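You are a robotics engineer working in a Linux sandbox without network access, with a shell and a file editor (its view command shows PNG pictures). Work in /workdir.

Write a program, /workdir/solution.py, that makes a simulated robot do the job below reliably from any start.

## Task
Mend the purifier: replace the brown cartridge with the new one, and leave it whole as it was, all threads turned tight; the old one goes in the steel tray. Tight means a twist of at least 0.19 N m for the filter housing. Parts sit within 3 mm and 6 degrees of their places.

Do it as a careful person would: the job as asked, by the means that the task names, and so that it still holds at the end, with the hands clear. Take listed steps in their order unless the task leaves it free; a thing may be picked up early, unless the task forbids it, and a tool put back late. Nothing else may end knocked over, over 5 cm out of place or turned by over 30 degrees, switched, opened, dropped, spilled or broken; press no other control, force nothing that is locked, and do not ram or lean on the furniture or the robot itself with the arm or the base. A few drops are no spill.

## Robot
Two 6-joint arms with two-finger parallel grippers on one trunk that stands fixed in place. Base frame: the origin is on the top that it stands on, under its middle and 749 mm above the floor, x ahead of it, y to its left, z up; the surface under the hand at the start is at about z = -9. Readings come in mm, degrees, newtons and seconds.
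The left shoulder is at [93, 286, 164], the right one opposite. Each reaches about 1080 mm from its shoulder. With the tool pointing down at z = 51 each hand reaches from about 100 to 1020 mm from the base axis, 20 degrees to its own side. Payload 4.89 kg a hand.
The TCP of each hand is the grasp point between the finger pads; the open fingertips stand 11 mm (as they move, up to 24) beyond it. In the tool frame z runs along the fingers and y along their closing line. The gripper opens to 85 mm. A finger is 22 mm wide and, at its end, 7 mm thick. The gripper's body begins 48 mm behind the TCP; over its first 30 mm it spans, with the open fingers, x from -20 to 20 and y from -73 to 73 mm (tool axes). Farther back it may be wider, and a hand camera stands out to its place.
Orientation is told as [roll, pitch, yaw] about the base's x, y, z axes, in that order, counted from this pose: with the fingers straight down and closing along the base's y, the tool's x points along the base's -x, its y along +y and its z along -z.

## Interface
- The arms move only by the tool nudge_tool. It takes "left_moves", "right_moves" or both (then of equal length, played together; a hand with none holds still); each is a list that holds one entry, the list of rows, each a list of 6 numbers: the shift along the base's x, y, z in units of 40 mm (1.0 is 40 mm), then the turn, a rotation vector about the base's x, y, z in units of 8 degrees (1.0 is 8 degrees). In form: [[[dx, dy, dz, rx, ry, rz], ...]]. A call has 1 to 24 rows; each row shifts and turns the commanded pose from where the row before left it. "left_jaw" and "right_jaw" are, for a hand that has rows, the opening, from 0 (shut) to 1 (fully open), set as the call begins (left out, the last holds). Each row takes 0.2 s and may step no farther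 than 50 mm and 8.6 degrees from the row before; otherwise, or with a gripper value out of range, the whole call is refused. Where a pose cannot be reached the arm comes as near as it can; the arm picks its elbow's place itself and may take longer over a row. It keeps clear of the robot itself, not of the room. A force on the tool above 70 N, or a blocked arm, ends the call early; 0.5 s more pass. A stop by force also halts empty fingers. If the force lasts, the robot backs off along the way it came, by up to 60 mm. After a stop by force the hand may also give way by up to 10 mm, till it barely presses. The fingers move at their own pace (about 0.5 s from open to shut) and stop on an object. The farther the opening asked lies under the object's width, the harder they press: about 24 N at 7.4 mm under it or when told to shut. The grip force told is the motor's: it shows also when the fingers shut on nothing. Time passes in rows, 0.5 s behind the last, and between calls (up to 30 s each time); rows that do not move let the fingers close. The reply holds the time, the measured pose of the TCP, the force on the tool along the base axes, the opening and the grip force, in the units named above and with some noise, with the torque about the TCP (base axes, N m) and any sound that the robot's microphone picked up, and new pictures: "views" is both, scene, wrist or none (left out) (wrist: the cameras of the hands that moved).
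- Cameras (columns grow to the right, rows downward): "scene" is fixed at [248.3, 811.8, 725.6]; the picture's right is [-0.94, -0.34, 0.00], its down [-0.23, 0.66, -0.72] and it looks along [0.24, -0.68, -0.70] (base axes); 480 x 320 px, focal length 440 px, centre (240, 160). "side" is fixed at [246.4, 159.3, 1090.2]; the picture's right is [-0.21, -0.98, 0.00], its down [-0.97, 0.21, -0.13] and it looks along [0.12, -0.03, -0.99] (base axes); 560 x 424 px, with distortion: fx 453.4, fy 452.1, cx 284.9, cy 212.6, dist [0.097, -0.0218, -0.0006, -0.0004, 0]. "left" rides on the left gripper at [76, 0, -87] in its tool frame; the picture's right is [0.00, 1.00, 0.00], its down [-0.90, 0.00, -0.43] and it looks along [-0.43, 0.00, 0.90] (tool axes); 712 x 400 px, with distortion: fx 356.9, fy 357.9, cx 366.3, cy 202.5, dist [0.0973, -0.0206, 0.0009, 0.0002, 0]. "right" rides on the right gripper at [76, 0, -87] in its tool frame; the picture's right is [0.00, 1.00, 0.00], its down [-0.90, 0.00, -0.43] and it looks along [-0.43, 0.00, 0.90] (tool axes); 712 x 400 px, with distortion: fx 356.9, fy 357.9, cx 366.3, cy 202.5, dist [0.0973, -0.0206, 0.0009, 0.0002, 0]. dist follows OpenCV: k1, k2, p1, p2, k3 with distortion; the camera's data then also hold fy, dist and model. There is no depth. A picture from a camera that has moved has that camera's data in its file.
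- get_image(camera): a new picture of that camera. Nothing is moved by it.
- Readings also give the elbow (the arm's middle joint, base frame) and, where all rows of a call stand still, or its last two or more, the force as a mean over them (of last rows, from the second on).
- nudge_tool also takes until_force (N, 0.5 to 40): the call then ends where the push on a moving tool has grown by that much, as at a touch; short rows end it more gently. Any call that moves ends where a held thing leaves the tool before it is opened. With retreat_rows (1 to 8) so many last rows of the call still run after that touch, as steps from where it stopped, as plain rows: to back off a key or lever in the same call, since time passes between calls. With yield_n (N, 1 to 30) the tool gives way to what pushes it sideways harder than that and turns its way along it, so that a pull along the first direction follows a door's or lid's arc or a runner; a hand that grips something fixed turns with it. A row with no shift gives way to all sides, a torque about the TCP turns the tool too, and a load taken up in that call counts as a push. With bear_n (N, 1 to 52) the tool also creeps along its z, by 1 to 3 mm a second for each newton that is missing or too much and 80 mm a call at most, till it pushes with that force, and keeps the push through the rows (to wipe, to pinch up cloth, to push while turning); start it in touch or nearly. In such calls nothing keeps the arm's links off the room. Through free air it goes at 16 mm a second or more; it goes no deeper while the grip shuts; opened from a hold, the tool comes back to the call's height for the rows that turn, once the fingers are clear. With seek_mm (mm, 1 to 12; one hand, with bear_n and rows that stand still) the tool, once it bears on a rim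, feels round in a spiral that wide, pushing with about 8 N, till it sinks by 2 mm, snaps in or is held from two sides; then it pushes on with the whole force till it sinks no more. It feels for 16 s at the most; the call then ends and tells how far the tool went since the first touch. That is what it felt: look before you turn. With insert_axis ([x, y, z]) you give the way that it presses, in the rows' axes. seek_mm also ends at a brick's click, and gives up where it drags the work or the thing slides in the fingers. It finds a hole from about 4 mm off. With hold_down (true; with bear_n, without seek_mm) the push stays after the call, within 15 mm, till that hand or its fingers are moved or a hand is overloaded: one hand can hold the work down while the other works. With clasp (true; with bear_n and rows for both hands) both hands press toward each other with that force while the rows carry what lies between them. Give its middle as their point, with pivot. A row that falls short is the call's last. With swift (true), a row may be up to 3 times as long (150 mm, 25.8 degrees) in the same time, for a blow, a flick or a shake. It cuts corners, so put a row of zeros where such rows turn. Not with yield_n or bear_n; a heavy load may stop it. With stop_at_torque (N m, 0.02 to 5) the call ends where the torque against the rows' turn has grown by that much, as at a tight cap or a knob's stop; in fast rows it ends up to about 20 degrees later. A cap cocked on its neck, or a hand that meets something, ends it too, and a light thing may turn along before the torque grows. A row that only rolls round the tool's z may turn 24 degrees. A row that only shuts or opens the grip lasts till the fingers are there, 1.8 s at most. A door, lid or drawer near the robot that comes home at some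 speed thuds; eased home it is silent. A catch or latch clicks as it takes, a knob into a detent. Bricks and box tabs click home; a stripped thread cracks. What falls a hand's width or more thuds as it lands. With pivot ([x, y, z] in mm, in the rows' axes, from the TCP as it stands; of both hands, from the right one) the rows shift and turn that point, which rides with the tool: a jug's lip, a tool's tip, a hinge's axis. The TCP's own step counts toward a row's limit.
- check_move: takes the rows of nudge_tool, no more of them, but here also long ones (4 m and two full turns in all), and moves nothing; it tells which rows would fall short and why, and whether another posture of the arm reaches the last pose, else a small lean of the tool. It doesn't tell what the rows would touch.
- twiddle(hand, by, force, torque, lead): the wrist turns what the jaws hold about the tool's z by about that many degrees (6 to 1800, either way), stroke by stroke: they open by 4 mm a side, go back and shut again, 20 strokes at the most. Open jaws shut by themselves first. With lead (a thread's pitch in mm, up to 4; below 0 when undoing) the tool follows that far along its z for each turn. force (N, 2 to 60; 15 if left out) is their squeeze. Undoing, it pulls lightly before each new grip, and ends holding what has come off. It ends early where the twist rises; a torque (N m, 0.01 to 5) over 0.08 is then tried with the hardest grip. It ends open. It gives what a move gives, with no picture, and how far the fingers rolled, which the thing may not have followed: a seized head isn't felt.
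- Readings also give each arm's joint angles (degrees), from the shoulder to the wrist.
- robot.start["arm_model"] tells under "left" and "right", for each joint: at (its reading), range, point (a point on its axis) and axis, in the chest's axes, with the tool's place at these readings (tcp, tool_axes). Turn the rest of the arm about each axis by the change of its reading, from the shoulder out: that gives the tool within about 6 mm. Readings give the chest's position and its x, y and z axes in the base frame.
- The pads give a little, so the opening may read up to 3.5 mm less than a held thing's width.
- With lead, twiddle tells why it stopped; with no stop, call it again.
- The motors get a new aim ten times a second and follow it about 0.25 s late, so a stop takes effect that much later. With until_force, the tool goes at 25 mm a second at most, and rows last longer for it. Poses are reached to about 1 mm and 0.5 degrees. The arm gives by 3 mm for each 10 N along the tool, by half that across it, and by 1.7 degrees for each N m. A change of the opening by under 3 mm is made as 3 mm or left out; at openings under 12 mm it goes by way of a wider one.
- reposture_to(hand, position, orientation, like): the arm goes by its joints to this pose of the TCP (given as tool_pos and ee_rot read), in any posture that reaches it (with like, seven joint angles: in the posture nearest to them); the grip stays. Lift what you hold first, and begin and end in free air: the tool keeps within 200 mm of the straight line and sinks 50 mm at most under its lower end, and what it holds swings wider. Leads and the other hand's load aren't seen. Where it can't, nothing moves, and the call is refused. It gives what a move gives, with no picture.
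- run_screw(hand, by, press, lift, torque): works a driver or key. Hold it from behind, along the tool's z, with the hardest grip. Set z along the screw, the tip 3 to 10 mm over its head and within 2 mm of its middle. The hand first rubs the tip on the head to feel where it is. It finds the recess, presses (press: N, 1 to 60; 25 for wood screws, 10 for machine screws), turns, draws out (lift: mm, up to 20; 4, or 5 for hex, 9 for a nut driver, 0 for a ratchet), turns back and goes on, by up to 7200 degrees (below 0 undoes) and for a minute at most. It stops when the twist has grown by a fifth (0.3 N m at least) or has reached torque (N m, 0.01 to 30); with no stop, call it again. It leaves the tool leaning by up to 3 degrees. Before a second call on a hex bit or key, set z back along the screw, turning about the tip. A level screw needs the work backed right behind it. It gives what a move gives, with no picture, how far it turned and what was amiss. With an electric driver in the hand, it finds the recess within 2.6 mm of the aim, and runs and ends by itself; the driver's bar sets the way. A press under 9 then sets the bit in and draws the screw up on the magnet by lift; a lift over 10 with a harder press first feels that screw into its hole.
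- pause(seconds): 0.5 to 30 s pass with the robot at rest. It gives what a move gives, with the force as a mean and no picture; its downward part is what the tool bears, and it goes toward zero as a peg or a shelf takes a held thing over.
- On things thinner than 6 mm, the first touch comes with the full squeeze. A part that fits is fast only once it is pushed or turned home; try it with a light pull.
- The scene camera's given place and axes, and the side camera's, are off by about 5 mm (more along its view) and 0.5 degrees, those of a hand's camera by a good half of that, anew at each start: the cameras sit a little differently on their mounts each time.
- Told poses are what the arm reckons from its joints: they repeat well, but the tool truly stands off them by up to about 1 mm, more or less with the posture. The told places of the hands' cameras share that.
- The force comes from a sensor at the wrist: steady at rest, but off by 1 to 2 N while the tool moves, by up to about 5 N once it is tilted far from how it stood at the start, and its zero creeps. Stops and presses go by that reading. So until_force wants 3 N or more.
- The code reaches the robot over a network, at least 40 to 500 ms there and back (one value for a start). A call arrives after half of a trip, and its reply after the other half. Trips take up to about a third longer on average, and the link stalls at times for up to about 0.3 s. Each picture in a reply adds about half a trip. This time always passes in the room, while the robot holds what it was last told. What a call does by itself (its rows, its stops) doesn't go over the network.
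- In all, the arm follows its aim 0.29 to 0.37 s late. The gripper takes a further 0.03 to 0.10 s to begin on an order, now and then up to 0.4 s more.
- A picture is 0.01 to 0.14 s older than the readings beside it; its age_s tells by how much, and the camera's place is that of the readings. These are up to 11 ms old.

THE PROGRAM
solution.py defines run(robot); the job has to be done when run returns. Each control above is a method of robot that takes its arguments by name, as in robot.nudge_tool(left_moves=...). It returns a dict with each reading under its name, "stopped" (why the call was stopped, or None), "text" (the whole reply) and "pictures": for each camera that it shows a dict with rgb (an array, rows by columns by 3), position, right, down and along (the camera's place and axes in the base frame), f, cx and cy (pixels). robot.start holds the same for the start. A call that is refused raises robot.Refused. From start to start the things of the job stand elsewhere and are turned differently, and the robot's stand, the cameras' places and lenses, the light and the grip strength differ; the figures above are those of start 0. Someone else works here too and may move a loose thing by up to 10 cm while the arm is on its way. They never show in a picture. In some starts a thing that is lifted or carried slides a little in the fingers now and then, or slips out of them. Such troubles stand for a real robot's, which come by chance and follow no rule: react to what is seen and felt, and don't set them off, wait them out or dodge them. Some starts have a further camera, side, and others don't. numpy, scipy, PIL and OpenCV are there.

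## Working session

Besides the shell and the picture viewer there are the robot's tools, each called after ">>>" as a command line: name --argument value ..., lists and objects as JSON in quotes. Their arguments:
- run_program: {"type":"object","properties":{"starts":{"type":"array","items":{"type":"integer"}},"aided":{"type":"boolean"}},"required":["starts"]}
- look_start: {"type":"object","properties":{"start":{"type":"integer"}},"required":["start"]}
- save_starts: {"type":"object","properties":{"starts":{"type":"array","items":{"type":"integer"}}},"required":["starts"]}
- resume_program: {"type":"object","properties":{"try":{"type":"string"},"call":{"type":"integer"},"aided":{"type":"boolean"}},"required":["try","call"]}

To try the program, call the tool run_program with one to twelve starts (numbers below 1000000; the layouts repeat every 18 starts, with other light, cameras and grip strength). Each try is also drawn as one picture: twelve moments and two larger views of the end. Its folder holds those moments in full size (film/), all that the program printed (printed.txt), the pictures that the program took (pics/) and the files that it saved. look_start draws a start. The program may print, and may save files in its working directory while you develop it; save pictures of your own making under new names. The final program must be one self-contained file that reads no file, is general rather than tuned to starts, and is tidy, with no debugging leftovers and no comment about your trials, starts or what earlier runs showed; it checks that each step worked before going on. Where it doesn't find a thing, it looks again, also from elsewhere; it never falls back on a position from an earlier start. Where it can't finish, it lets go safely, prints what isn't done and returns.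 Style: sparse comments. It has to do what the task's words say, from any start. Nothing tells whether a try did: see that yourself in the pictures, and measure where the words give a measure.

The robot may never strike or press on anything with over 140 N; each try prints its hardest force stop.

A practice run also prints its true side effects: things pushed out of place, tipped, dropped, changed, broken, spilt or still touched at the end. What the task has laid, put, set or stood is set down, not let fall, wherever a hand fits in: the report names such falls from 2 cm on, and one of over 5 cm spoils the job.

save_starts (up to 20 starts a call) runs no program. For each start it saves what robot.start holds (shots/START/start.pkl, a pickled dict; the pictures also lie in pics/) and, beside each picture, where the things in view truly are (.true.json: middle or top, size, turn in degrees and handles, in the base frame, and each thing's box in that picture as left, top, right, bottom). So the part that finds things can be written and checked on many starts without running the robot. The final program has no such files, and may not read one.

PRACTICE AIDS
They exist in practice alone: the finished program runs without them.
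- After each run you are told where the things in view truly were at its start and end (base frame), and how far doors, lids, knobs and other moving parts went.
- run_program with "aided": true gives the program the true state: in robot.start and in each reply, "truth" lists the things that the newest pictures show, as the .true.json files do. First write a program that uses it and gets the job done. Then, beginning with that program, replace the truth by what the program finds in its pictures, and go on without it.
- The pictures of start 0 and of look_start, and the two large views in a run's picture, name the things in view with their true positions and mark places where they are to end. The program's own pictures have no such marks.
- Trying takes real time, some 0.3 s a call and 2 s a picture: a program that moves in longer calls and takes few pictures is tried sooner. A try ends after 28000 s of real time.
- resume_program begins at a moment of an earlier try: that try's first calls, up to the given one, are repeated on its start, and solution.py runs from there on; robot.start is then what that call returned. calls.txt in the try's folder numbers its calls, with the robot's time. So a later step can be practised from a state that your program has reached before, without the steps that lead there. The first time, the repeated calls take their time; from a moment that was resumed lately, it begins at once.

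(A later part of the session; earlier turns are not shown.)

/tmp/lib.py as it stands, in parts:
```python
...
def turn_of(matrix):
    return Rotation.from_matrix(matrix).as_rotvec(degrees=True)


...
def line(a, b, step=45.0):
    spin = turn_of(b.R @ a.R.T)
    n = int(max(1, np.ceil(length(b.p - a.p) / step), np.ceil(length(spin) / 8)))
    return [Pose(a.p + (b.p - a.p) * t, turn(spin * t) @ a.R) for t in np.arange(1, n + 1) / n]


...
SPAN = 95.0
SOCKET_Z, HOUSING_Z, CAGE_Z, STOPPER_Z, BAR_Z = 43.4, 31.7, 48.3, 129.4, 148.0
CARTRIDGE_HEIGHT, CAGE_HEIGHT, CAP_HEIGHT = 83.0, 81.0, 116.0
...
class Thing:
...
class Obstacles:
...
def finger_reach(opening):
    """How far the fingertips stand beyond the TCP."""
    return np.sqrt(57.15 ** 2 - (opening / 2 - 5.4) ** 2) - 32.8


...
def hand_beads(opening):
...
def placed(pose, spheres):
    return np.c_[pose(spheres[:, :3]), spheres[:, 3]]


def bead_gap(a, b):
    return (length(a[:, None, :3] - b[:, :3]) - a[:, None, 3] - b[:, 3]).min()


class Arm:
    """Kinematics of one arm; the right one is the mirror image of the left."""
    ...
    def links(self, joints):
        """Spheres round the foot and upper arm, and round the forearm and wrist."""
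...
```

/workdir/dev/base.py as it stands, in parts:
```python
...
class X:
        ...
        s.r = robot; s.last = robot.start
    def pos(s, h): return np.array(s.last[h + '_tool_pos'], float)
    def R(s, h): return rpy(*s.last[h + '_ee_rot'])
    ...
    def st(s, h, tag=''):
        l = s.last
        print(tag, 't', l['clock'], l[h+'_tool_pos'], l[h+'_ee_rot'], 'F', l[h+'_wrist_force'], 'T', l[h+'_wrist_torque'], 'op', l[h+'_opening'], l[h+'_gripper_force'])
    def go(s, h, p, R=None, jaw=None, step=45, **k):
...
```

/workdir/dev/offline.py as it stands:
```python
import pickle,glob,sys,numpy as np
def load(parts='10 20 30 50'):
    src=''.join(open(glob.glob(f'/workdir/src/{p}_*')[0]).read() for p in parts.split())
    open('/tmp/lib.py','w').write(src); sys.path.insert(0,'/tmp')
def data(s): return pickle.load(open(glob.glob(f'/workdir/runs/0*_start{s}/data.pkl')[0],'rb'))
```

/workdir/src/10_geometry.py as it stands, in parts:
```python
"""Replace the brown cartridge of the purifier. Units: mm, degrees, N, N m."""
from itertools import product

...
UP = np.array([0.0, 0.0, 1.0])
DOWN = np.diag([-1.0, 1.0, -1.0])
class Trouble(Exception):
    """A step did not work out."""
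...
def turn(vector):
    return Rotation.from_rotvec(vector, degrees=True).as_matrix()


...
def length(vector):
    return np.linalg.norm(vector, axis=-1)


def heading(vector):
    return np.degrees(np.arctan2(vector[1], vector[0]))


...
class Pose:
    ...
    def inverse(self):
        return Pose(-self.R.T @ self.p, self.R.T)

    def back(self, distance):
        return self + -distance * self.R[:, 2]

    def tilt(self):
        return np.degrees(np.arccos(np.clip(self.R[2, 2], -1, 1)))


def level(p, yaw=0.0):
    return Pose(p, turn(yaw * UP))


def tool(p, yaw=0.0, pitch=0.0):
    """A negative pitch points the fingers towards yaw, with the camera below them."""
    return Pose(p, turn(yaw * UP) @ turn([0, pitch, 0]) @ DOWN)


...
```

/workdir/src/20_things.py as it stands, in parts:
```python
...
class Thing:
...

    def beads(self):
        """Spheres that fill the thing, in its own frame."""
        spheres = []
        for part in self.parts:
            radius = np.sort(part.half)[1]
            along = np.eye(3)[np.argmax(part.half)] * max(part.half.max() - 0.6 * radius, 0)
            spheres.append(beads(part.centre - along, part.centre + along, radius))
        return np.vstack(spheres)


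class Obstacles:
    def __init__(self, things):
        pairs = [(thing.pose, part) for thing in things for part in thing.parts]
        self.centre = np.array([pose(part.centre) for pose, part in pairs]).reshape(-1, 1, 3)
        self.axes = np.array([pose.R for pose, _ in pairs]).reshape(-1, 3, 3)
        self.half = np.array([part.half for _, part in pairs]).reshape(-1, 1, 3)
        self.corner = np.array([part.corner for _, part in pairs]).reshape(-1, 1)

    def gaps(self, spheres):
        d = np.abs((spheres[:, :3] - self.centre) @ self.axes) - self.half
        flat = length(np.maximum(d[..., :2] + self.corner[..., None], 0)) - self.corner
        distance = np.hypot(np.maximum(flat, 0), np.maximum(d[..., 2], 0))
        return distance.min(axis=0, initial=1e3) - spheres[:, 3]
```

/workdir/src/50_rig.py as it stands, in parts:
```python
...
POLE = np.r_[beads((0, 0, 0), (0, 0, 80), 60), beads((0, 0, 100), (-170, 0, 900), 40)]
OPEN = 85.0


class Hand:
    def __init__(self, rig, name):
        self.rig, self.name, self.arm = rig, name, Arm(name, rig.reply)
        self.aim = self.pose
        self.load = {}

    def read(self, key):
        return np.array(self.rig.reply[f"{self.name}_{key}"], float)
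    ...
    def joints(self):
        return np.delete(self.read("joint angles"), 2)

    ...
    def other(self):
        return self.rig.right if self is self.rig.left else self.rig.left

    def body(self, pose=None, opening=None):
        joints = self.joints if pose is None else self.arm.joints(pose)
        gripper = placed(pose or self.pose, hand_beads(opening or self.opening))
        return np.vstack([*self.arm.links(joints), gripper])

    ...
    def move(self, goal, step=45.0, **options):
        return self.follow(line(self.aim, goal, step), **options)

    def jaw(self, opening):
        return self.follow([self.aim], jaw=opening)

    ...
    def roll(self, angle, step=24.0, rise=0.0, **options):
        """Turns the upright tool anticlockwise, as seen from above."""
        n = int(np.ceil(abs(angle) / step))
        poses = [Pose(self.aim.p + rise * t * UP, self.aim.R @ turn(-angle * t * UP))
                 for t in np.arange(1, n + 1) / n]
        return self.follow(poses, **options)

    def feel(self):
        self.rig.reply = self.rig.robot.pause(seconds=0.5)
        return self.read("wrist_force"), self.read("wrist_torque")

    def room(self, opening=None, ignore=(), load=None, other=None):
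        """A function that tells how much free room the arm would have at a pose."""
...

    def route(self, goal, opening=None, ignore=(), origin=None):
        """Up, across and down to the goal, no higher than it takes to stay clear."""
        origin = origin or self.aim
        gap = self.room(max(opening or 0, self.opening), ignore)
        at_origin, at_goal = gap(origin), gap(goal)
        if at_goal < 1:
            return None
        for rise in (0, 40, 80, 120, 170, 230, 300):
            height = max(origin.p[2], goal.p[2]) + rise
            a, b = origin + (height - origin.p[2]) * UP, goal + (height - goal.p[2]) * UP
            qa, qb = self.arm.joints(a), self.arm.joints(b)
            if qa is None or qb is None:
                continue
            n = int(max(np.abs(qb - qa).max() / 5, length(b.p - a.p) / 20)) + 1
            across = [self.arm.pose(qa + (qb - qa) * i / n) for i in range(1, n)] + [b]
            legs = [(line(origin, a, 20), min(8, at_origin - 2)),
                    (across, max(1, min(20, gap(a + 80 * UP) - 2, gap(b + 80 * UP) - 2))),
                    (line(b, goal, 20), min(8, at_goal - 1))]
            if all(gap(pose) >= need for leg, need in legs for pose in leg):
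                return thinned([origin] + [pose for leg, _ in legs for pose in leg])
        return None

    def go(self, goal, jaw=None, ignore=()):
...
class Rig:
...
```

View /tmp/m.png

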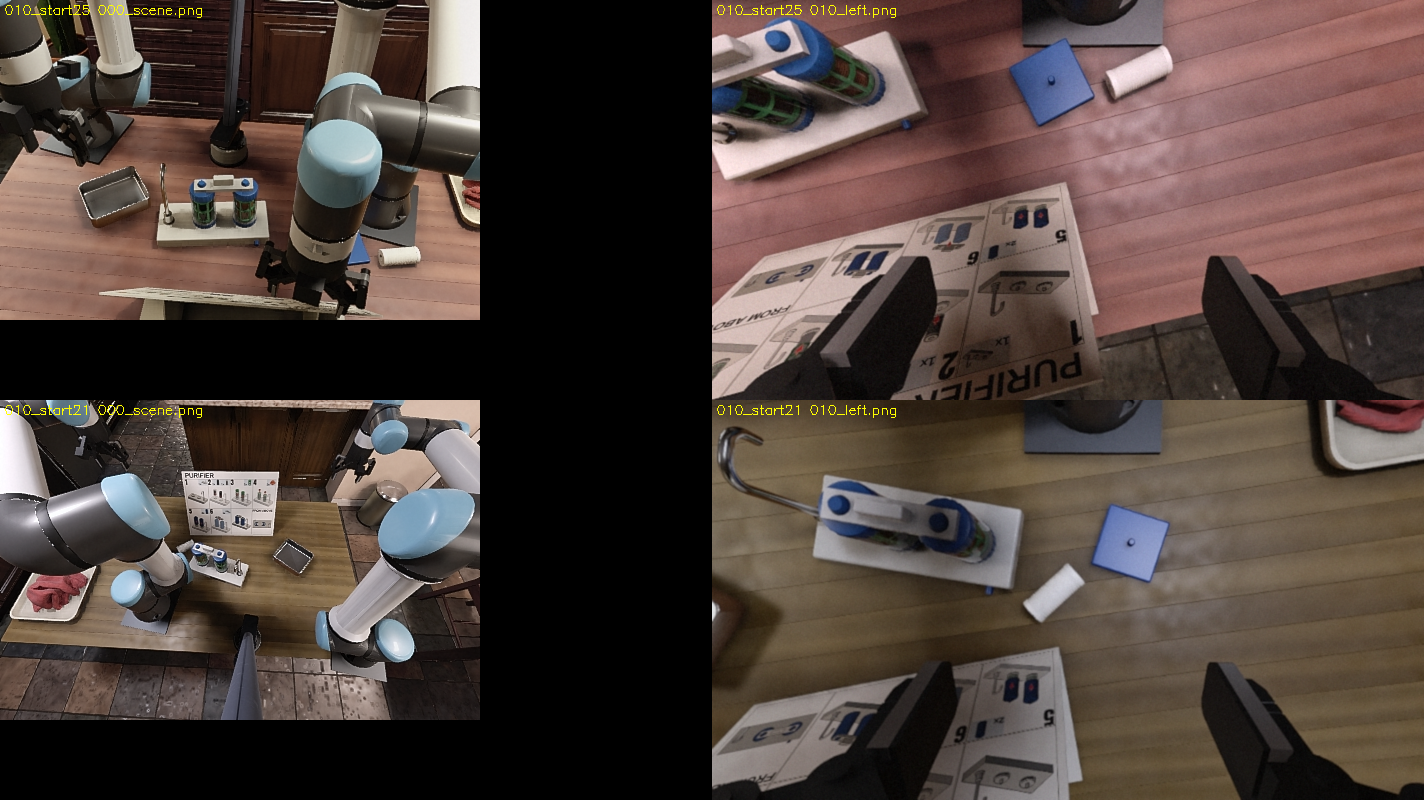

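```bash
cd /workdir && python3 - <<'E'
s=open('src/50_rig.py').read()
s=s.replace('''        self.load = {}

    def read''','''        self.rest = tool(np.multiply((480, 420, 400), self.arm.mirror))
        self.load = {}

    def read''')
s=s.replace('''    def route(self, goal''','''    def ranked(self, poses, opening, ignore=(), load=None):
        """The poses that leave room to come and go, each with a merit, the best first."""
        resting = self.other.body(self.other.rest, OPEN)
        gap = self.room(opening, ignore, load, resting)
        found = []
        for pose in poses:
            least = gap(pose)
            if least > 2:
                least = min(least, gap(pose.back(HOVER)), gap(pose + 2 * HOVER * UP))
            if least > 2:
                found.append((min(least, 25) - abs(self.arm.joints(pose)[5]) / 40, pose))
        return sorted(found, key=lambda pair: -pair[0])

    def route(self, goal''')
s=s.replace("OPEN = 85.0\n","OPEN, HOVER = 85.0, 70.0\n")
open('src/50_rig.py','w').write(s)
E
cat > src/70_job.py <<'E'


# ---------------------------------------------------------------- the job

Piece = namedtuple("Piece", "width grip seat entry slack")
PIECES = {
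    "bar": Piece(14, 36, (SPAN / 2, 0, BAR_Z), 17, 2),
    "housing": Piece(56, 112, (0, 0, HOUSING_Z), 111, 12),
    "cage": Piece(46, 79, (0, 0, CAGE_Z), 78, 2),
    "stopper": Piece(15, 29, (0, 0, STOPPER_Z), 11, 8),
    "old": Piece(38, 76, (0, 0, SOCKET_Z), 14, 2),
    "new": Piece(38, 76, (0, 0, SOCKET_Z), 14, 2),
}
SPARE = 18.0
LEAD, TIGHT = 2.5, 0.30
FEELING = [(0, 0)] + [(r * np.cos(a), r * np.sin(a)) for r, n in ((1.1, 6), (2.2, 10))
                      for a in np.linspace(0, 2 * np.pi, n, endpoint=False)]


class Job:
    def __init__(self, robot):
        self.rig = Rig(robot)
        self.eyes = Eyes(self.rig)
        self.things, self.left, self.right = self.rig.things, self.rig.left, self.rig.right
        self.reserved = np.zeros((0, 4))

    def seat(self, name):
        return self.things["purifier"].pose * Pose(PIECES[name].seat)

    def seated(self, name, slack=15):
        off = self.seat(name).inverse() * self.things[name].pose
        return off.tilt() < 20 and length(off.p[:2]) < 6 and abs(off.p[2]) < slack

    def nested(self, name):
        """The pieces that share a place with this one, itself included."""
        middle = self.things[name].pose.p
        return [n for n in PIECES if length((self.things[n].pose.p - middle)[:2]) < 12]

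    def clear(self, hand):
        if length(hand.aim.p - hand.rest.p) > 5:
            hand.go(hand.rest, OPEN)

    # picking up

    def grasp(self, hand, name, grip, watch=None):
        watched, width = self.things[watch or name], PIECES[name].width
        relative = watched.pose.inverse() * grip
        hand.go(grip.back(HOVER), width + SPARE)
        self.eyes.confirm(hand, watched.name)
        hand.move((watched.pose * relative).back(HOVER))
        if hand.touch(watched.pose * relative, 5, force=6):
            raise Trouble(f"the fingers met something on the way to the {name}")
        self.eyes.confirm(hand, watched.name)
        hand.move(watched.pose * relative)
        self.close(hand, name)

    def close(self, hand, name):
        hand.jaw(PIECES[name].width - 14)
        self.check_grip(hand, name)

    def check_grip(self, hand, name):
        if abs(hand.opening - PIECES[name].width) > 4:
            raise Trouble(f"the {name} is not in the fingers")

    def grasp_top(self, name, hands):
        pose, piece = self.things[name].pose, PIECES[name]
        grips = [tool(pose((0, 0, piece.grip)), heading(pose.R[:, 0]) + yaw) for yaw in self.turns(name)]
        for hand in hands:
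            options = hand.ranked(grips, piece.width + SPARE, self.nested(name) + ["housing"] * (name == "bar"))
            if options:
                self.clear(hand.other)
                self.grasp(hand, name, options[0][1])
                return hand
        raise Trouble(f"no hand has room at the {name}")

    @staticmethod
    def turns(name):
        return range(0, 360, 180 if name == "bar" else 30)

    def lift(self, hand, name):
        riding = ["stopper"] if name == "cage" and "stopper" in self.nested(name) else []
        height = PIECES[name].entry + 20 if self.seated(name) else 25
        hand.load = {n: hand.pose.inverse() * self.things[n].pose for n in [name] + riding}
        if hand.touch(hand.aim + height * UP, 5, force=8):
            self.check_grip(hand, name)
            raise Trouble(f"the {name} does not come free")
        self.check_grip(hand, name)

    # setting down

    def spots(self, name):
        """Free places on the table, the handiest first."""
        others = [t for n, t in self.things.items() if n not in self.nested(name)]
        grid = self.eyes.bare_table()
        gaps = np.min([Obstacles(others).gaps(np.c_[grid + z * UP, np.zeros(len(grid))]) for z in (10, 120)], 0)
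        for spheres in (self.reserved, POLE):
            away = length(grid[:, None] + 100 * UP - spheres[:, :3]) - spheres[:, 3]
            gaps = np.minimum(gaps, away.min(axis=1, initial=1e3))
        for hand in (self.left, self.right):
            gaps = np.minimum(gaps, length((grid - hand.arm.root * hand.arm.mirror)[:, :2]) - 200)
        merit = np.minimum(gaps, 95) - 0.15 * length(grid - self.things["purifier"].pose.p)
        chosen = []
        for i in np.argsort(-merit):
            if gaps[i] > 55 and all(length(grid[i] - spot) > 45 for spot in chosen):
                chosen.append(grid[i])
                grips = [tool(grid[i] + PIECES[name].grip * UP, yaw) for yaw in (0, 90, 180, 270)]
                if self.left.ranked(grips, PIECES[name].width + SPARE, self.nested(name), {}):
                    yield grid[i]

    def parking(self, hand, name, offset, origin, attitude=Pose()):
        for spot in islice(self.spots(name), 25):
            goals = [level(spot, yaw) * attitude * offset.inverse() for yaw in range(0, 360, 30)]
            for merit, goal in hand.ranked(goals, PIECES[name].width + SPARE, self.nested(name), {name: offset})[:3]:
                if merit > 8 and hand.route(goal + 25 * UP, origin=origin, load={name: offset}, ignore=self.nested(name)):
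                    return goal * offset
        return None

    def set_down(self, hand, name, place):
        hand.go(place * hand.load[name].inverse() + 50 * UP)
        self.check_grip(hand, name)
        self.eyes.held(hand, name)
        goal = place * hand.load[name].inverse()
        hand.move(goal + 50 * UP)
        if hand.touch(goal + 6 * UP, 5) or not hand.touch(goal + -12 * UP, 1):
            raise Trouble(f"the {name} did not meet the ground where it should")
        self.release(hand, name)

    def release(self, hand, name):
        hand.load = {}
        hand.jaw(PIECES[name].width + SPARE)
        hand.move(hand.aim.back(HOVER), 20)

    def park(self, hand, name):
        place = self.parking(hand, name, hand.load[name], hand.aim)
        if place is None:
            raise Trouble(f"there is no free place for the {name}")
        self.set_down(hand, name, place)

    def stand_up(self, name):
        thing, width = self.things[name], PIECES[name].width
        height = {"housing": CAP_HEIGHT, "cage": CAGE_HEIGHT}.get(name, CARTRIDGE_HEIGHT)
        poses = [thing.pose]
        if name in ("old", "new"):
            poses.append(thing.pose * Pose((0, 0, height), turn([180, 0, 0])))
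        options = []
        for pose, lean, side, swing in product(poses, (45, 30, 15), (0, 1), (0, -15, 15)):
            point, axis = pose((0, 0, 0.65 * height)), pose.R[:, 2]
            grip = tool(point, heading(axis) + 180 * side, lean * (1 - 2 * side))
            grip = Pose(point, turn(axis * swing) @ grip.R).back(finger_reach(width) - 9)
            for hand in (self.left, self.right):
                for merit, _ in hand.ranked([grip], width + SPARE, self.nested(name)):
                    options.append((merit + lean / 10 - abs(swing), hand, grip, pose))
        for _, hand, grip, pose in sorted(options, key=lambda option: -option[0]):
            place = self.parking(hand, name, grip.inverse() * pose, grip + 25 * UP)
            if place:
                thing.pose = pose
                self.clear(hand.other)
                self.grasp(hand, name, grip)
                self.lift(hand, name)
                return self.set_down(hand, name, place)
        raise Trouble(f"no hand can stand the {name} up")

    def fetch(self, name, hands):
        self.eyes.find(name)
        if self.things[name].pose.tilt() > 20:
            self.stand_up(name)
            self.eyes.find(name)
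        if self.things[name].pose.tilt() > 20:
            raise Trouble(f"the {name} does not stand")
        hand = self.grasp_top(name, hands)
        self.lift(hand, name)
        return hand

    def insert(self, name):
        """Brings a piece to its seat and keeps hold of it."""
        hand, piece = self.fetch(name, (self.left, self.right)), PIECES[name]
        goals = [self.seat(name) * level((0, 0, 0), yaw) * hand.load[name].inverse() for yaw in self.turns(name)]
        options = (hand.ranked(goals[:1], piece.width + SPARE, PIECES, {}) if name in ("bar", "cage") else []) or hand.ranked(goals, piece.width + SPARE, PIECES, {})
        if not options:
            raise Trouble(f"there is no room to put the {name} in")
        twist = self.seat(name).inverse() * options[0][1] * hand.load[name]
        hand.go(options[0][1] + (piece.entry + 20) * UP)
        height = piece.entry
        for shift in FEELING:
            self.check_grip(hand, name)
            self.eyes.held(hand, name)
            self.eyes.confirm(hand, "purifier")
            goal = self.seat(name) * twist * hand.load[name].inverse() + np.r_[shift, 0]
            hand.move(Pose(np.r_[goal.p[:2], hand.aim.p[2]], goal.R))
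            hand.touch(goal + -5 * UP, 2)
            height = hand.pose.p[2] - goal.p[2]
            print("insert", name, shift, round(height, 1), hand.read("wrist_force"))
            self.check_grip(hand, name)
            if height < piece.slack:
                return hand
            hand.move(hand.aim + 5 * UP)
        raise Trouble(f"the {name} does not go onto its seat")

    # the thread

    def swing(self, hand, way):
        """How far the upright tool can roll, anticlockwise for a way of 1."""
        gap, angle = hand.room(PIECES["housing"].width + 12, PIECES), 0
        while way * hand.joints[5] + angle < 155 and gap(Pose(hand.aim.p, turn(way * (angle + 10) * UP) @ hand.aim.R)) > 1:
            angle += 10
        return way * angle

    def regrip(self, hand, way):
        hand.jaw(PIECES["housing"].width + 12)
        hand.roll(self.swing(hand, -way))
        self.close(hand, "housing")

    def unscrew(self, hand):
        for _ in range(10):
            self.regrip(hand, 1)
            angle = self.swing(hand, 1)
            if not hand.roll(angle, rise=LEAD * angle / 360, stop_at_torque=1.2):
                raise Trouble("the housing does not turn")
            print("unscrew", angle, hand.pose.p, *hand.feel())
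            low = hand.aim
            if not hand.touch(low + 5 * UP, 0.6):
                self.things["housing"].pose += 12 * UP
                return
            hand.move(low)
        raise Trouble("the housing does not come off its thread")

    def tighten(self, hand):
        for _ in range(10):
            angle = self.swing(hand, -1)
            free = hand.roll(angle, 10, rise=LEAD * angle / 360, stop_at_torque=0.12)
            print("tighten", angle, free, hand.pose.p, hand.joints[5], *hand.feel())
            if not free:
                for _ in range(15):
                    hand.roll(-3)
                    force, torque = hand.feel()
                    print("  ", hand.pose.p, hand.joints[5], force, torque)
                    if torque[2] > TIGHT:
                        return
            self.regrip(hand, -1)
        raise Trouble("the housing does not get tight")

    # the steps

    def side_hold(self):
        """Poses for one hand to hold the cage from the side while the other draws the stopper."""
        cage, best = self.things["cage"].pose, (0, None, None, None)
        for hand in (self.left, self.right):
            holds = [tool(cage((0, 0, 55)), yaw, -55).back(4) for yaw in range(0, 360, 10)]
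            for merit, hold in hand.ranked(holds, 46 + SPARE, ["bar", "housing"] + self.nested("cage")):
                gap = hand.other.room(15 + SPARE, PIECES, {}, hand.body(hold, 46))
                for yaw in (180, 150, 210):
                    pull = tool(cage((0, 0, CAGE_HEIGHT + PIECES["stopper"].grip)), heading(hold.R[:, 2]) + yaw)
                    if min(gap(pull), gap(pull.back(HOVER))) > 6 and merit > best[0]:
                        best = (merit, hand, hold, pull)
        if best[1] is None:
            raise Trouble("there is no room to hold the cage")
        return best[1:]

    def prepare(self):
        self.eyes.survey()
        hand, hold, _ = self.side_hold()
        self.reserved = np.vstack([placed(hold.back(d), hand_beads(OPEN)) for d in (0, HOVER)] + [hand.arm.links(hand.arm.joints(hold.back(d)))[1] for d in (0, HOVER)])

    def take_off(self, name):
        self.eyes.find(name)
        if self.seated(name):
            hand = self.grasp_top(name, (self.left, self.right))
            if name == "housing":
                self.unscrew(hand)
            self.lift(hand, name)
            self.park(hand, name)

    def loosen_stopper(self):
        holder, hold, pull = self.side_hold()
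        puller = holder.other
        self.clear(puller)
        self.grasp(holder, "cage", hold)
        self.grasp(puller, "stopper", pull)
        low = puller.aim
        puller.move(low + 22 * UP, 2)
        print("pulled", puller.feel(), holder.read("wrist_force"))
        self.check_grip(puller, "stopper")
        puller.touch(low + 7.5 * UP, 1, force=3)
        print("rested", puller.pose.p - low.p)
        self.things["stopper"].pose += 6 * UP
        self.release(puller, "stopper")
        self.clear(puller)
        self.release(holder, "cage")
        self.reserved = np.zeros((0, 4))

    def discard(self):
        self.eyes.find("tray")
        hand = self.fetch("old", (self.right, self.left))
        floor = self.things["tray"].pose.p + 4 * UP
        goals = [level(floor, yaw) * hand.load["old"].inverse() for yaw in self.turns("old")]
        options = hand.ranked(goals, 38 + SPARE, ["old"], {})
        self.set_down(hand, "old", options[0][1] * hand.load["old"])

    def put_on(self, name):
        self.release(self.insert(name), name)

    def press_stopper(self):
        knob = self.seat("stopper")((0, 0, 13 + finger_reach(0)))
        hand = self.left
        home = hand.ranked([tool(knob, yaw) for yaw in self.turns("stopper")], 0.1, PIECES)[0][1]
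        hand.go(home + 30 * UP)
        hand.jaw(0)
        hand.move(home + 12 * UP)
        hand.touch(home + -8 * UP, 0.6, force=4)
        print("first touch", hand.pose.p - home.p, hand.feel())
        hand.touch(home + -12 * UP, 1, force=30)
        print("pressed", hand.pose.p - home.p, hand.feel())
        hand.move(home + 50 * UP)

    def close_housing(self):
        hand = self.insert("housing")
        hand.load = {}
        self.tighten(hand)
        self.things["housing"].pose = self.seat("housing")
        self.release(hand, "housing")

    def steps(self):
        return [("find the things", self.prepare),
                ("take the locking bar off", lambda: self.take_off("bar")),
                ("unscrew the housing", lambda: self.take_off("housing")),
                ("draw the stopper", self.loosen_stopper),
                ("take the cage off", lambda: self.take_off("cage")),
                ("put the brown cartridge in the tray", self.discard),
                ("put the new cartridge in", lambda: self.put_on("new")),
                ("put the cage back", lambda: self.put_on("cage")),
                ("press the stopper home", self.press_stopper),
                ("screw the housing tight", self.close_housing),
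                ("put the locking bar back", lambda: self.put_on("bar")),
                ("take the hands away", lambda: [self.clear(hand) for hand in (self.left, self.right)])]


def run(robot):
    job = Job(robot)
    for what, step in job.steps():
        print("STEP", what, job.rig.reply["clock"])
        step()
E
python3 - <<'E'
s=open('/workdir/src/50_rig.py').read()
s=s.replace("def route(self, goal, opening=None, ignore=(), origin=None):","def route(self, goal, opening=None, ignore=(), origin=None, load=None):")
s=s.replace('''        origin = origin or self.aim
        gap = self.room(max(opening or 0, self.opening), ignore)''','''        other = self.other.body(self.other.rest, OPEN) if origin else None
        gap = self.room(max(opening or 0, self.opening) if not origin else 56, ignore, load, other)
        origin = origin or self.aim''')
open('/workdir/src/50_rig.py','w').write(s)
s=open('/workdir/src/10_geometry.py').read()
s=s.replace("from itertools import product","from collections import namedtuple\nfrom itertools import islice, product")
open('/workdir/src/10_geometry.py','w').write(s)
E
cat > dev/truth_eyes.py <<'E'

import sys
class Eyes:
    NAMES=dict(purifier='purifier base',bar='locking bar',housing='filter housing',cage='guard cage',stopper='bore stopper',old='brown cartridge',new='new cartridge',stand='peg stand',tray='steel tray')
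    MID=dict(bar=16,housing=66.5,cage=40.5,stopper=1,old=41.5,new=41.5,stand=13,tray=20)
    def __init__(s,rig):
        s.rig=rig; s.T=[]; s.all={}
        if not getattr(rig.robot,'fake',0): sys.stdout=open('log.txt','w',buffering=1)
        s.note(rig.robot.start)
    def note(s,r):
        s.T=r.get('truth',[])
        for t in s.T: s.all[t['name']]=t
    def shot(s,hand): s.note(s.rig.robot.get_image(camera=hand.name))
    def pose(s,name,t):
        if name=='purifier': return level(t['centre'][:2]+[s.rig.table],t['yaw'])*Pose((-75,0,0))
        if t['tilt']>45: return level(t['centre'],t['yaw'])*Pose(R=turn([90,0,0]))*Pose((0,0,-s.MID[name]))
        return level(t['centre'],t['yaw'])*Pose((0,0,-s.MID[name]))
    def survey(s):
        rig=s.rig; L,R=rig.left,rig.right
        for h in (L,R): h.move(h.aim+(400-h.aim.p[2])*UP)
        R.go(tool((380,-300,400),0,20)); s.shot(R)
        L.go(tool((400,400,400),0,25)); s.shot(L)
        L.go(tool((380,130,400),0,20)); s.shot(L)
        T=s.all; z=rig.table=T['purifier base']['foot_top_z'][0]; th=rig.things
        P=level(T['brown cartridge']['centre'][:2]+[z],T['purifier base']['yaw']); th['purifier']=Thing('purifier',P)
        for n,p in PIECES.items(): th[n]=Thing(n,P*Pose(p.seat))
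        for n in ('new','stand','tray'): th[n]=Thing(n,s.pose(n,T[s.NAMES[n]]))
        l=T['purifier leaflet']; th['leaflet']=Thing('leaflet',level(l['centre'][:2]+[z],l['yaw'])*Pose((0,-95,0),turn([-27.5,0,0])))
    def bare_table(s):
        return np.array([(x,y,s.rig.table) for x in range(140,561,20) for y in range(-300,601,20)],float)
    def confirm(s,hand,name):
        s.shot(hand); th=s.rig.things[name]
        c=[t for t in s.T if t['name']==s.NAMES[name]]
        if not c: print('   unseen',name); return
        mid=th.pose((0,0,s.MID.get(name,0)))
        t=min(c,key=lambda t:length(t['centre']-mid)); print('   seen',name,t['centre'],t['yaw'],t['tilt'],mid.round(1))
        if name=='purifier': return
        d=(t['centre']-mid)*[1,1,0]
        if length(d)>1.2:
            if length(d)>12: print('   MOVED')
            th.pose=th.pose+d
    def find(s,name): pass
    def held(s,hand,name):
        s.shot(hand); th=s.rig.things[name]; mid=th.pose((0,0,s.MID[name]))
        c=[t for t in s.T if t['name']==s.NAMES[name]]
        if c:
            t=min(c,key=lambda t:length(t['centre']-mid)); print('   held',name,(t['centre']-mid).round(1),t['yaw'],t['tilt'])
E
cat > dev/t_fake.py <<'E'
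import sys,glob,time,io,contextlib
from offline import *
src=''.join(open(f).read() for f in sorted(glob.glob('/workdir/src/[1235]0_*'))+['truth_eyes.py','/workdir/src/70_job.py'])
open('/tmp/lib2.py','w').write(src); sys.path.insert(0,'/tmp')
from lib2 import *
class Fake:
    fake=1
    def __init__(s,d):
        s.start=dict(d['start']); s.r=dict(s.start); s.T=list(d['truth'].values()); s.arms={h:Arm(h,s.start) for h in('left','right')}; s.n=0
    def get_image(s,camera): s.n+=1; return dict(truth=s.T if s.n<4 else [])
    def pause(s,seconds): return s.r
    def nudge_tool(s,**k):
        r=dict(s.r); r['stopped']=None
        for h in s.arms:
            if h+'_moves' not in k: continue
            P=Pose(r[h+'_tool_pos'],Rotation.from_euler('xyz',r[h+'_ee_rot'],degrees=True).as_matrix()@DOWN)
            q0=np.delete(r[h+'_joint angles'],2)
            for row in k[h+'_moves'][0]:
                assert length(row[:3])<=1.25
                P=Pose(P.p+np.array(row[:3])*40,turn(np.array(row[3:])*8)@P.R); r['clock']+=.2
                q=s.arms[h].joints(P); assert q is not None and np.abs(q-q0).max()<40,(q,q0); q0=q
            r[h+'_tool_pos']=P.p; r[h+'_ee_rot']=Rotation.from_matrix(P.R@DOWN).as_euler('xyz',degrees=True); r[h+'_joint angles']=np.insert(q,2,0)
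            if h+'_jaw' in k: r[h+'_opening']=k[h+'_jaw']*85
        r['clock']+=.8; s.r=r; return r
def touch(self,goal,step,force=4):
    f=sys._getframe(1).f_code.co_name
    if f=='set_down' and step<2: self.move(goal+12*UP); return True
    if f=='insert': goal=goal+5*UP
    self.move(goal); return False
Hand.touch=touch
Job.close=lambda s,h,n: h.jaw(PIECES[n].width)
def tighten(s,h): print('SW',s.swing(h,1)-s.swing(h,-1))
Job.tighten=tighten
old=Job.set_down
def sd(s,h,n,p): print('PARK',h.name[0],n,p.p[:2].round()); old(s,h,n,p)
Job.set_down=sd
for st in map(int,sys.argv[1:]) if sys.argv[1:] else range(18,36):
    t=time.time(); f=Fake(data(st)); o=io.StringIO(); res='ok'
    with contextlib.redirect_stdout(o):
        try: run(f)
        except Trouble as e: res=str(e)
    L=o.getvalue().split('\n')
    print(st-18,res,[l for l in L if l.startswith('STEP')][-1][:30] if res!='ok' else '',round(f.r['clock']),round(time.time()-t,1),' '.join(l.replace('PARK','') for l in L if l.startswith(('PARK','SW'))))
E
cd dev && python3 t_fake.py
```

```text
0 the left hand has no free way to [390. 165. 216.] STEP put the cage back 157.0 164 1.2  l bar [560. 380.]  l housing [140. 140.]  l cage [300. 260.]  r old [ 281. -192.]
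1 the left hand has no free way to [235. 189. 217.] STEP put the cage back 191.199 201 1.3  l bar [460. 300.]  l housing [ 140. -100.]  l cage [440. 420.]  r old [ 312. -238.]  l new [340. 380.]
2 the left hand has no free way to [227. 176. 215.] STEP put the cage back 166.199 174 1.0  l bar [380. 220.]  l housing [160.   0.]  l cage [ 140. -120.]  r old [ 347. -154.]
3 the right hand has no free way to [335. 392.  91.] STEP put the new cartridge in  156 1.3  l bar [480. 480.]  l housing [400.  40.]  l cage [260. -40.]  r old [ 398. -145.]
4 the left hand has no free way to [349.  81. 223.] STEP put the cage back 176.799 185 1.4  l bar [180.  80.]  l housing [500. 260.]  l cage [240. 180.]  r old [ 251. -293.]  l new [460. 400.]
5 the left hand has no free way to [252. 157. 222.] STEP put the cage back 162.399 170 1.1  l bar [380.  80.]  l housing [360. 500.]  l cage [380. 220.]  r old [ 217. -210.]
6 the left hand has no free way to [288.  92. 219.] STEP put the cage back 183.599 193 1.5  l bar [440. 200.]  l housing [140.  80.]  l cage [460. 320.]  r old [ 174. -256.]  l new [380. 440.]
7 the left hand has no free way to [224. 121. 216.] STEP put the cage back 189.799 198 4.1  l bar [140. -40.]  l housing [300. 260.]  l cage [ 420. -120.]  r old [ 256. -213.]  r new [340. 160.]
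8 the left hand has no free way to [404. 200. 221.] STEP put the cage back 178.799 186 1.4  l bar [340. -60.]  l housing [500. 480.]  l cage [320. 300.]  r old [ 250. -223.]  l new [360. 480.]
9 the left hand has no free way to [259. 155. 222.] STEP put the cage back 189.399 196 2.0  l bar [360.  40.]  l housing [ 140. -120.]  l cage [360. 240.]  r old [ 301. -197.]  l new [380. 120.]
10 the left hand has no free way to [297. 167. 216.] STEP put the cage back 156.799 165 1.2  l bar [160. 100.]  l housing [180. -60.]  l cage [400. 280.]  r old [ 387. -152.]
11 the left hand has no free way to [261. 168. 219.] STEP put the cage back 188.199 195 1.4  l bar [320.   0.]  l housing [460. 360.]  l cage [340. 280.]  r old [ 278. -211.]  l new [340.  80.]
12 the left hand has no free way to [265. 186. 218.] STEP put the cage back 160.2 167 1.0  l bar [140.  60.]  l housing [ 180. -100.]  l cage [400. 180.]  r old [ 362. -151.]
13 the left hand has no free way to [273.  28. 218.] STEP put the cage back 161.599 169 1.1  l bar [ 320. -140.]  l housing [140. 140.]  l cage [380. 140.]  r old [ 245. -358.]
14 the left hand has no free way to [362. 117. 220.] STEP put the cage back 174.399 181 1.2  l bar [160. 140.]  l housing [140. -80.]  l cage [300. 260.]  r old [ 263. -206.]  l new [420. 260.]
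15 the left hand has no free way to [362.  69. 218.] STEP put the cage back 152.000 159 1.2  l bar [200. 160.]  l housing [ 320. -140.]  l cage [300. 220.]  r old [ 184. -267.]
16 the left hand has no free way to [230. 257. 223.] STEP put the cage back 173.399 183 1.0  l bar [180.  60.]  l housing [460. 380.]  l cage [340. 560.]  r old [ 269. -185.]
17 the left hand has no free way to [252. 283. 225.] STEP put the cage back 193.999 203 1.3  l bar [480. 360.]  l housing [140. 140.]  l cage [460. 480.]  r old [ 286. -119.]  l new [380. 280.]
```

```bash
cd /workdir && cat > src/50_rig.py <<'E'


# ---------------------------------------------------------------- moving

POLE = np.r_[beads((0, 0, 0), (0, 0, 80), 60), beads((0, 0, 100), (-170, 0, 900), 40)]
OPEN, HOVER = 85.0, 70.0


class Room:
    """The free space round one arm and its load; the other arm rests unless its body is given."""

    def __init__(self, hand, opening, ignore=(), load=None, other=None):
        things, load = hand.rig.things, load or {}
        self.arm, self.table = hand.arm, hand.rig.table
        self.obstacles = Obstacles([t for n, t in things.items() if n not in ignore and n not in load])
        self.gripper = hand_beads(opening)
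        self.carried = np.vstack([self.gripper] + [placed(at, things[n].beads) for n, at in load.items()])
        self.fixed = np.r_[POLE, hand.other.body(hand.other.rest, OPEN) if other is None else other]

    def gap(self, pose):
        joints = self.arm.joints(pose)
        if joints is None:
            return -1e3
        inner, outer = self.arm.links(joints)
        hand = placed(pose, self.carried)
        moving, whole = np.r_[hand[:len(self.gripper)], outer], np.r_[inner, outer, hand]
        if (moving[:, 2] - moving[:, 3]).min() < self.table + 1:
            return -1e2
        return min(self.obstacles.gaps(whole).min(), bead_gap(hand, inner) - 5, bead_gap(whole, self.fixed))

    def ranked(self, poses):
        """The poses that leave room to come and go, each with its merit, the best first."""
        found = []
        for pose in poses:
            least = self.gap(pose)
            if least > 2:
                least = min(least, self.gap(pose.back(HOVER)), self.gap(pose + 2 * HOVER * UP))
            if least > 2:
                found.append((min(least, 25) - abs(self.arm.joints(pose)[5]) / 40, pose))
        return sorted(found, key=lambda pair: -pair[0])

    def route(self, origin, goal):
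        """Up, across and down to the goal, no higher than it takes to stay clear."""
        at_origin, at_goal = self.gap(origin), self.gap(goal)
        for rise in (0, 40, 80, 120, 170, 230, 300) if at_goal > 1 else ():
            height = max(origin.p[2], goal.p[2]) + rise
            a, b = origin + (height - origin.p[2]) * UP, goal + (height - goal.p[2]) * UP
            qa, qb = self.arm.joints(a), self.arm.joints(b)
            if qa is None or qb is None:
                continue
            n = int(max(np.abs(qb - qa).max() / 5, length(b.p - a.p) / 20)) + 1
            across = [self.arm.pose(qa + (qb - qa) * i / n) for i in range(1, n)] + [b]
            legs = [(line(origin, a, 20), min(8, at_origin - 2)),
                    (across, np.clip(min(self.gap(a + 80 * UP), self.gap(b + 80 * UP)) - 2, 1, 20)),
                    (line(b, goal, 20), min(8, at_goal - 1))]
            if all(self.gap(pose) >= need for leg, need in legs for pose in leg):
                return thinned([origin] + [pose for leg, _ in legs for pose in leg])
        return None


def thinned(path):
    """Drops the first pose and all that a row can step over."""
    kept = [path[0]]
    for pose, following in zip(path[1:], path[2:]):
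        if length(following.p - kept[-1].p) > 45 or length(turn_of(following.R @ kept[-1].R.T)) > 8:
            kept += line(kept[-1], pose)
    return kept[1:] + line(kept[-1], path[-1])


class Hand:
    def __init__(self, rig, name):
        self.rig, self.name, self.arm = rig, name, Arm(name, rig.reply)
        self.aim = self.pose
        self.rest = tool(np.multiply((480, 420, 400), self.arm.mirror))
        self.load = {}

    def read(self, key):
        return np.array(self.rig.reply[f"{self.name}_{key}"], float)

    @property
    def pose(self):
        angles = Rotation.from_euler("xyz", self.read("ee_rot"), degrees=True)
        return Pose(self.read("tool_pos"), angles.as_matrix() @ DOWN)

    @property
    def joints(self):
        return np.delete(self.read("joint angles"), 2)

    @property
    def opening(self):
        return float(self.read("opening"))

    @property
    def other(self):
        return self.rig.right if self is self.rig.left else self.rig.left

    def body(self, pose=None, opening=None):
        joints = self.joints if pose is None else self.arm.joints(pose)
        gripper = placed(pose or self.pose, hand_beads(opening or self.opening))
        return np.vstack([*self.arm.links(joints), gripper])

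    def follow(self, poses, jaw=None, **options):
        """Moves through the poses; false if the move was stopped."""
        if jaw is not None:
            options[self.name + "_jaw"] = float(np.clip(jaw / OPEN, 0, 1))
        while poses:
            stretch, poses = [self.aim] + poses[:24], poses[24:]
            rows = [np.r_[(b.p - a.p) / 40, turn_of(b.R @ a.R.T) / 8].tolist()
                    for a, b in zip(stretch, stretch[1:])]
            self.rig.reply = self.rig.robot.nudge_tool(**{self.name + "_moves": [rows]}, **options)
            stopped = self.rig.reply["stopped"]
            self.aim = self.pose if stopped else stretch[-1]
            for name, offset in self.load.items():
                self.rig.things[name].pose = self.pose * offset
            if stopped:
                print("   stopped:", stopped[:150])
                return False
        return True

    def move(self, goal, step=45.0, **options):
        return self.follow(line(self.aim, goal, step), **options)

    def jaw(self, opening):
        return self.follow([self.aim], jaw=opening)

    def touch(self, goal, step, force=4.0):
        """Moves towards the goal; true if something was met on the way."""
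        return not self.move(goal, step, until_force=force)

    def roll(self, angle, step=23.0, rise=0.0, **options):
        """Turns the upright tool anticlockwise, as seen from above."""
        n = int(np.ceil(abs(angle) / step))
        return self.follow([Pose(self.aim.p + rise * t * UP, self.aim.R @ turn(-angle * t * UP))
                            for t in np.arange(1, n + 1) / max(n, 1)], **options)

    def feel(self):
        self.rig.reply = self.rig.robot.pause(seconds=0.5)
        return self.read("wrist_force"), self.read("wrist_torque")

    def go(self, goal, jaw=None):
        room = Room(self, max(jaw or 0, self.opening), load=self.load, other=self.other.body())
        path = room.route(self.aim, goal)
        if path is None:
            raise Trouble(f"the {self.name} hand has no free way to {goal.p.round()}")
        if not self.follow(path, jaw) or length(self.pose.p - goal.p) > 4:
            self.aim = self.pose
            raise Trouble(f"the {self.name} hand was stopped: {self.rig.reply['stopped']}")


class Rig:
    def __init__(self, robot):
        self.robot, self.reply = robot, robot.start
        self.things, self.table = {}, -5.0
        self.left, self.right = Hand(self, "left"), Hand(self, "right")
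E
python3 - <<'E'
s=open('/workdir/src/20_things.py').read()
a=s.index("    def beads(self):"); b=s.index("class Obstacles")
s=s[:a].rstrip()+'''
        outline = np.vstack([part.points[::6] for part in self.parts])
        self.beads = np.r_[np.c_[outline, np.full(len(outline), 2.0)],
                           [np.r_[part.centre, part.half.min()] for part in self.parts]]


'''+s[b:]
open('/workdir/src/20_things.py','w').write(s)
s=open('/workdir/src/70_job.py').read()
s=s.replace('hand.ranked(grips, piece.width + SPARE, self.nested(name) + ["housing"] * (name == "bar"))','Room(hand, piece.width + SPARE, self.nested(name) + ["housing"] * (name == "bar")).ranked(grips)')
s=s.replace('self.left.ranked(grips, PIECES[name].width + SPARE, self.nested(name), {})','Room(self.left, PIECES[name].width + SPARE, self.nested(name)).ranked(grips)')
s=s.replace('''        for spot in islice(self.spots(name), 25):
''','''        room = Room(hand, PIECES[name].width + SPARE, self.nested(name), {name: offset})
        for spot in islice(self.spots(name), 25):
''')
s=s.replace('hand.ranked(goals, PIECES[name].width + SPARE, self.nested(name), {name: offset})[:3]','room.ranked(goals)[:3]')
s=s.replace('hand.route(goal + 25 * UP, origin=origin, load={name: offset}, ignore=self.nested(name))','room.route(origin, goal + 50 * UP)')
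s=s.replace('''                for merit, _ in hand.ranked([grip], width + SPARE, self.nested(name)):
                    options.append((merit + lean / 10 - abs(swing), hand, grip, pose))''','''                for merit, _ in rooms[hand].ranked([grip]):
                    options.append((merit + lean / 10 - abs(swing) + 10 * (hand is self.left), hand, grip, pose))''')
s=s.replace('''        options = []
        for pose, lean''','''        rooms = {hand: Room(hand, width + SPARE, self.nested(name)) for hand in (self.left, self.right)}
        options = []
        for pose, lean''')
s=s.replace("            place = self.parking(hand, name, grip.inverse() * pose, grip + 25 * UP)","            place = rooms[hand].route(hand.aim, grip.back(HOVER)) and self.parking(hand, name, grip.inverse() * pose, grip + 25 * UP)")
s=s.replace('''        options = (hand.ranked(goals[:1], piece.width + SPARE, PIECES, {}) if name in ("bar", "cage") else []) or hand.ranked(goals, piece.width + SPARE, PIECES, {})''','''        room = Room(hand, piece.width + SPARE, PIECES)
        options = (room.ranked(goals[:1]) if name in ("bar", "cage") else []) or room.ranked(goals)''')
s=s.replace('hand.room(PIECES["housing"].width + 12, PIECES), 0','Room(hand, PIECES["housing"].width + 12, PIECES).gap, 0')
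s=s.replace('hand.ranked(holds, 46 + SPARE, ["bar", "housing"] + self.nested("cage"))','Room(hand, 46 + SPARE, ["bar"] + self.nested("cage")).ranked(holds)')
s=s.replace('hand.other.room(15 + SPARE, PIECES, {}, hand.body(hold, 46))','Room(hand.other, 15 + SPARE, PIECES, other=hand.body(hold, 46)).gap')
s=s.replace("np.minimum(gaps, 95)","np.minimum(gaps, 80)")
open('/workdir/src/70_job.py','w').write(s)
E
cd dev && python3 t_fake.py
```

```text
Traceback (most recent call last):
  File "/workdir/dev/t_fake.py", line 40, in <module>
    try: run(f)
         ~~~^^^
  File "/tmp/lib2.py", line 784, in run
    step()
    ~~~~^^
  File "/tmp/lib2.py", line 739, in discard
    options = hand.ranked(goals, 38 + SPARE, ["old"], {})
              ^^^^^^^^^^^
AttributeError: 'Hand' object has no attribute 'ranked'
```

```bash
cd /workdir && python3 - <<'E'
s=open('/workdir/src/70_job.py').read()
s=s.replace('hand.ranked(goals, 38 + SPARE, ["old"], {})','Room(hand, 38 + SPARE, ["old"]).ranked(goals)')
s=s.replace('hand.ranked([tool(knob, yaw) for yaw in self.turns("stopper")], 0.1, PIECES)','Room(hand, 0, PIECES).ranked([tool(knob, yaw) for yaw in self.turns("stopper")])')
open('/workdir/src/70_job.py','w').write(s)
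E
cd dev && python3 t_fake.py
```

```text
0 ok  213 1.5  l bar [220. 180.]  l housing [380. -40.]  l cage [320. 280.]  r old [ 281. -192.] SW 320
1 ok  265 2.2  l bar [440. 300.]  l housing [420. 400.]  l cage [ 200. -100.]  r old [ 312. -238.]  l new [340. 480.] SW 320
2 ok  215 1.2  l bar [340. 260.]  l housing [160.  20.]  l cage [400. 140.]  r old [ 347. -154.] SW 320
3 ok  273 2.0  l bar [400. 100.]  l housing [140. 160.]  l cage [420. 460.]  r old [ 398. -145.]  l new [140.  20.] SW 320
4 ok  237 1.5  l bar [200.  80.]  l housing [480. 240.]  l cage [260. 200.]  r old [ 251. -293.]  l new [480. 360.] SW 320
5 ok  216 1.2  l bar [380.  80.]  l housing [140. 140.]  l cage [380. 220.]  r old [ 217. -210.] SW 320
6 ok  246 1.8  l bar [140. 100.]  l housing [440. 160.]  l cage [440. 280.]  r old [ 174. -256.]  l new [540. 200.] SW 320
7 ok  246 3.4  l bar [140. -40.]  l housing [300. 260.]  l cage [340. 160.]  r old [ 256. -213.]  r new [ 420. -100.] SW 320
8 ok  252 1.7  l bar [380.   0.]  l housing [260. 240.]  l cage [320. 320.]  r old [ 250. -223.]  l new [560. 300.] SW 320
9 ok  254 2.0  l bar [360.  60.]  l housing [280. -40.]  l cage [360. 240.]  r old [ 301. -197.]  l new [280. 280.] SW 320
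10 ok  214 1.5  l bar [160. 140.]  l housing [180.  20.]  l cage [400. 280.]  r old [ 387. -152.] SW 320
11 ok  262 1.9  l bar [320.  20.]  l housing [440. 340.]  l cage [340. 280.]  r old [ 278. -211.]  l new [ 140. -100.] SW 320
12 ok  231 1.5  l bar [140. 120.]  l housing [400. 120.]  l cage [140. -20.]  r old [ 362. -151.] SW 320
13 ok  231 1.5  l bar [ 340. -100.]  l housing [400. 140.]  l cage [180. 140.]  r old [ 245. -358.] SW 320
14 ok  232 1.4  l bar [200. 160.]  l housing [440. 260.]  l cage [300. 260.]  r old [ 263. -206.]  l new [360. -60.] SW 320
15 ok  208 1.3  l bar [220. 160.]  l housing [ 340. -100.]  l cage [320. 220.]  r old [ 184. -267.] SW 320
16 ok  223 1.2  l bar [180.  80.]  l housing [440. 380.]  l cage [360. 300.]  r old [ 269. -185.] SW 320
17 ok  260 1.5  l bar [140. 140.]  l housing [440. 340.]  l cage [380. 260.]  r old [ 286. -119.]  l new [400. 160.] SW 320
```

```bash
cd /workdir && cat src/[1235]0_* dev/truth_eyes.py src/70_job.py > solution.py
```

```text
(no output)
```

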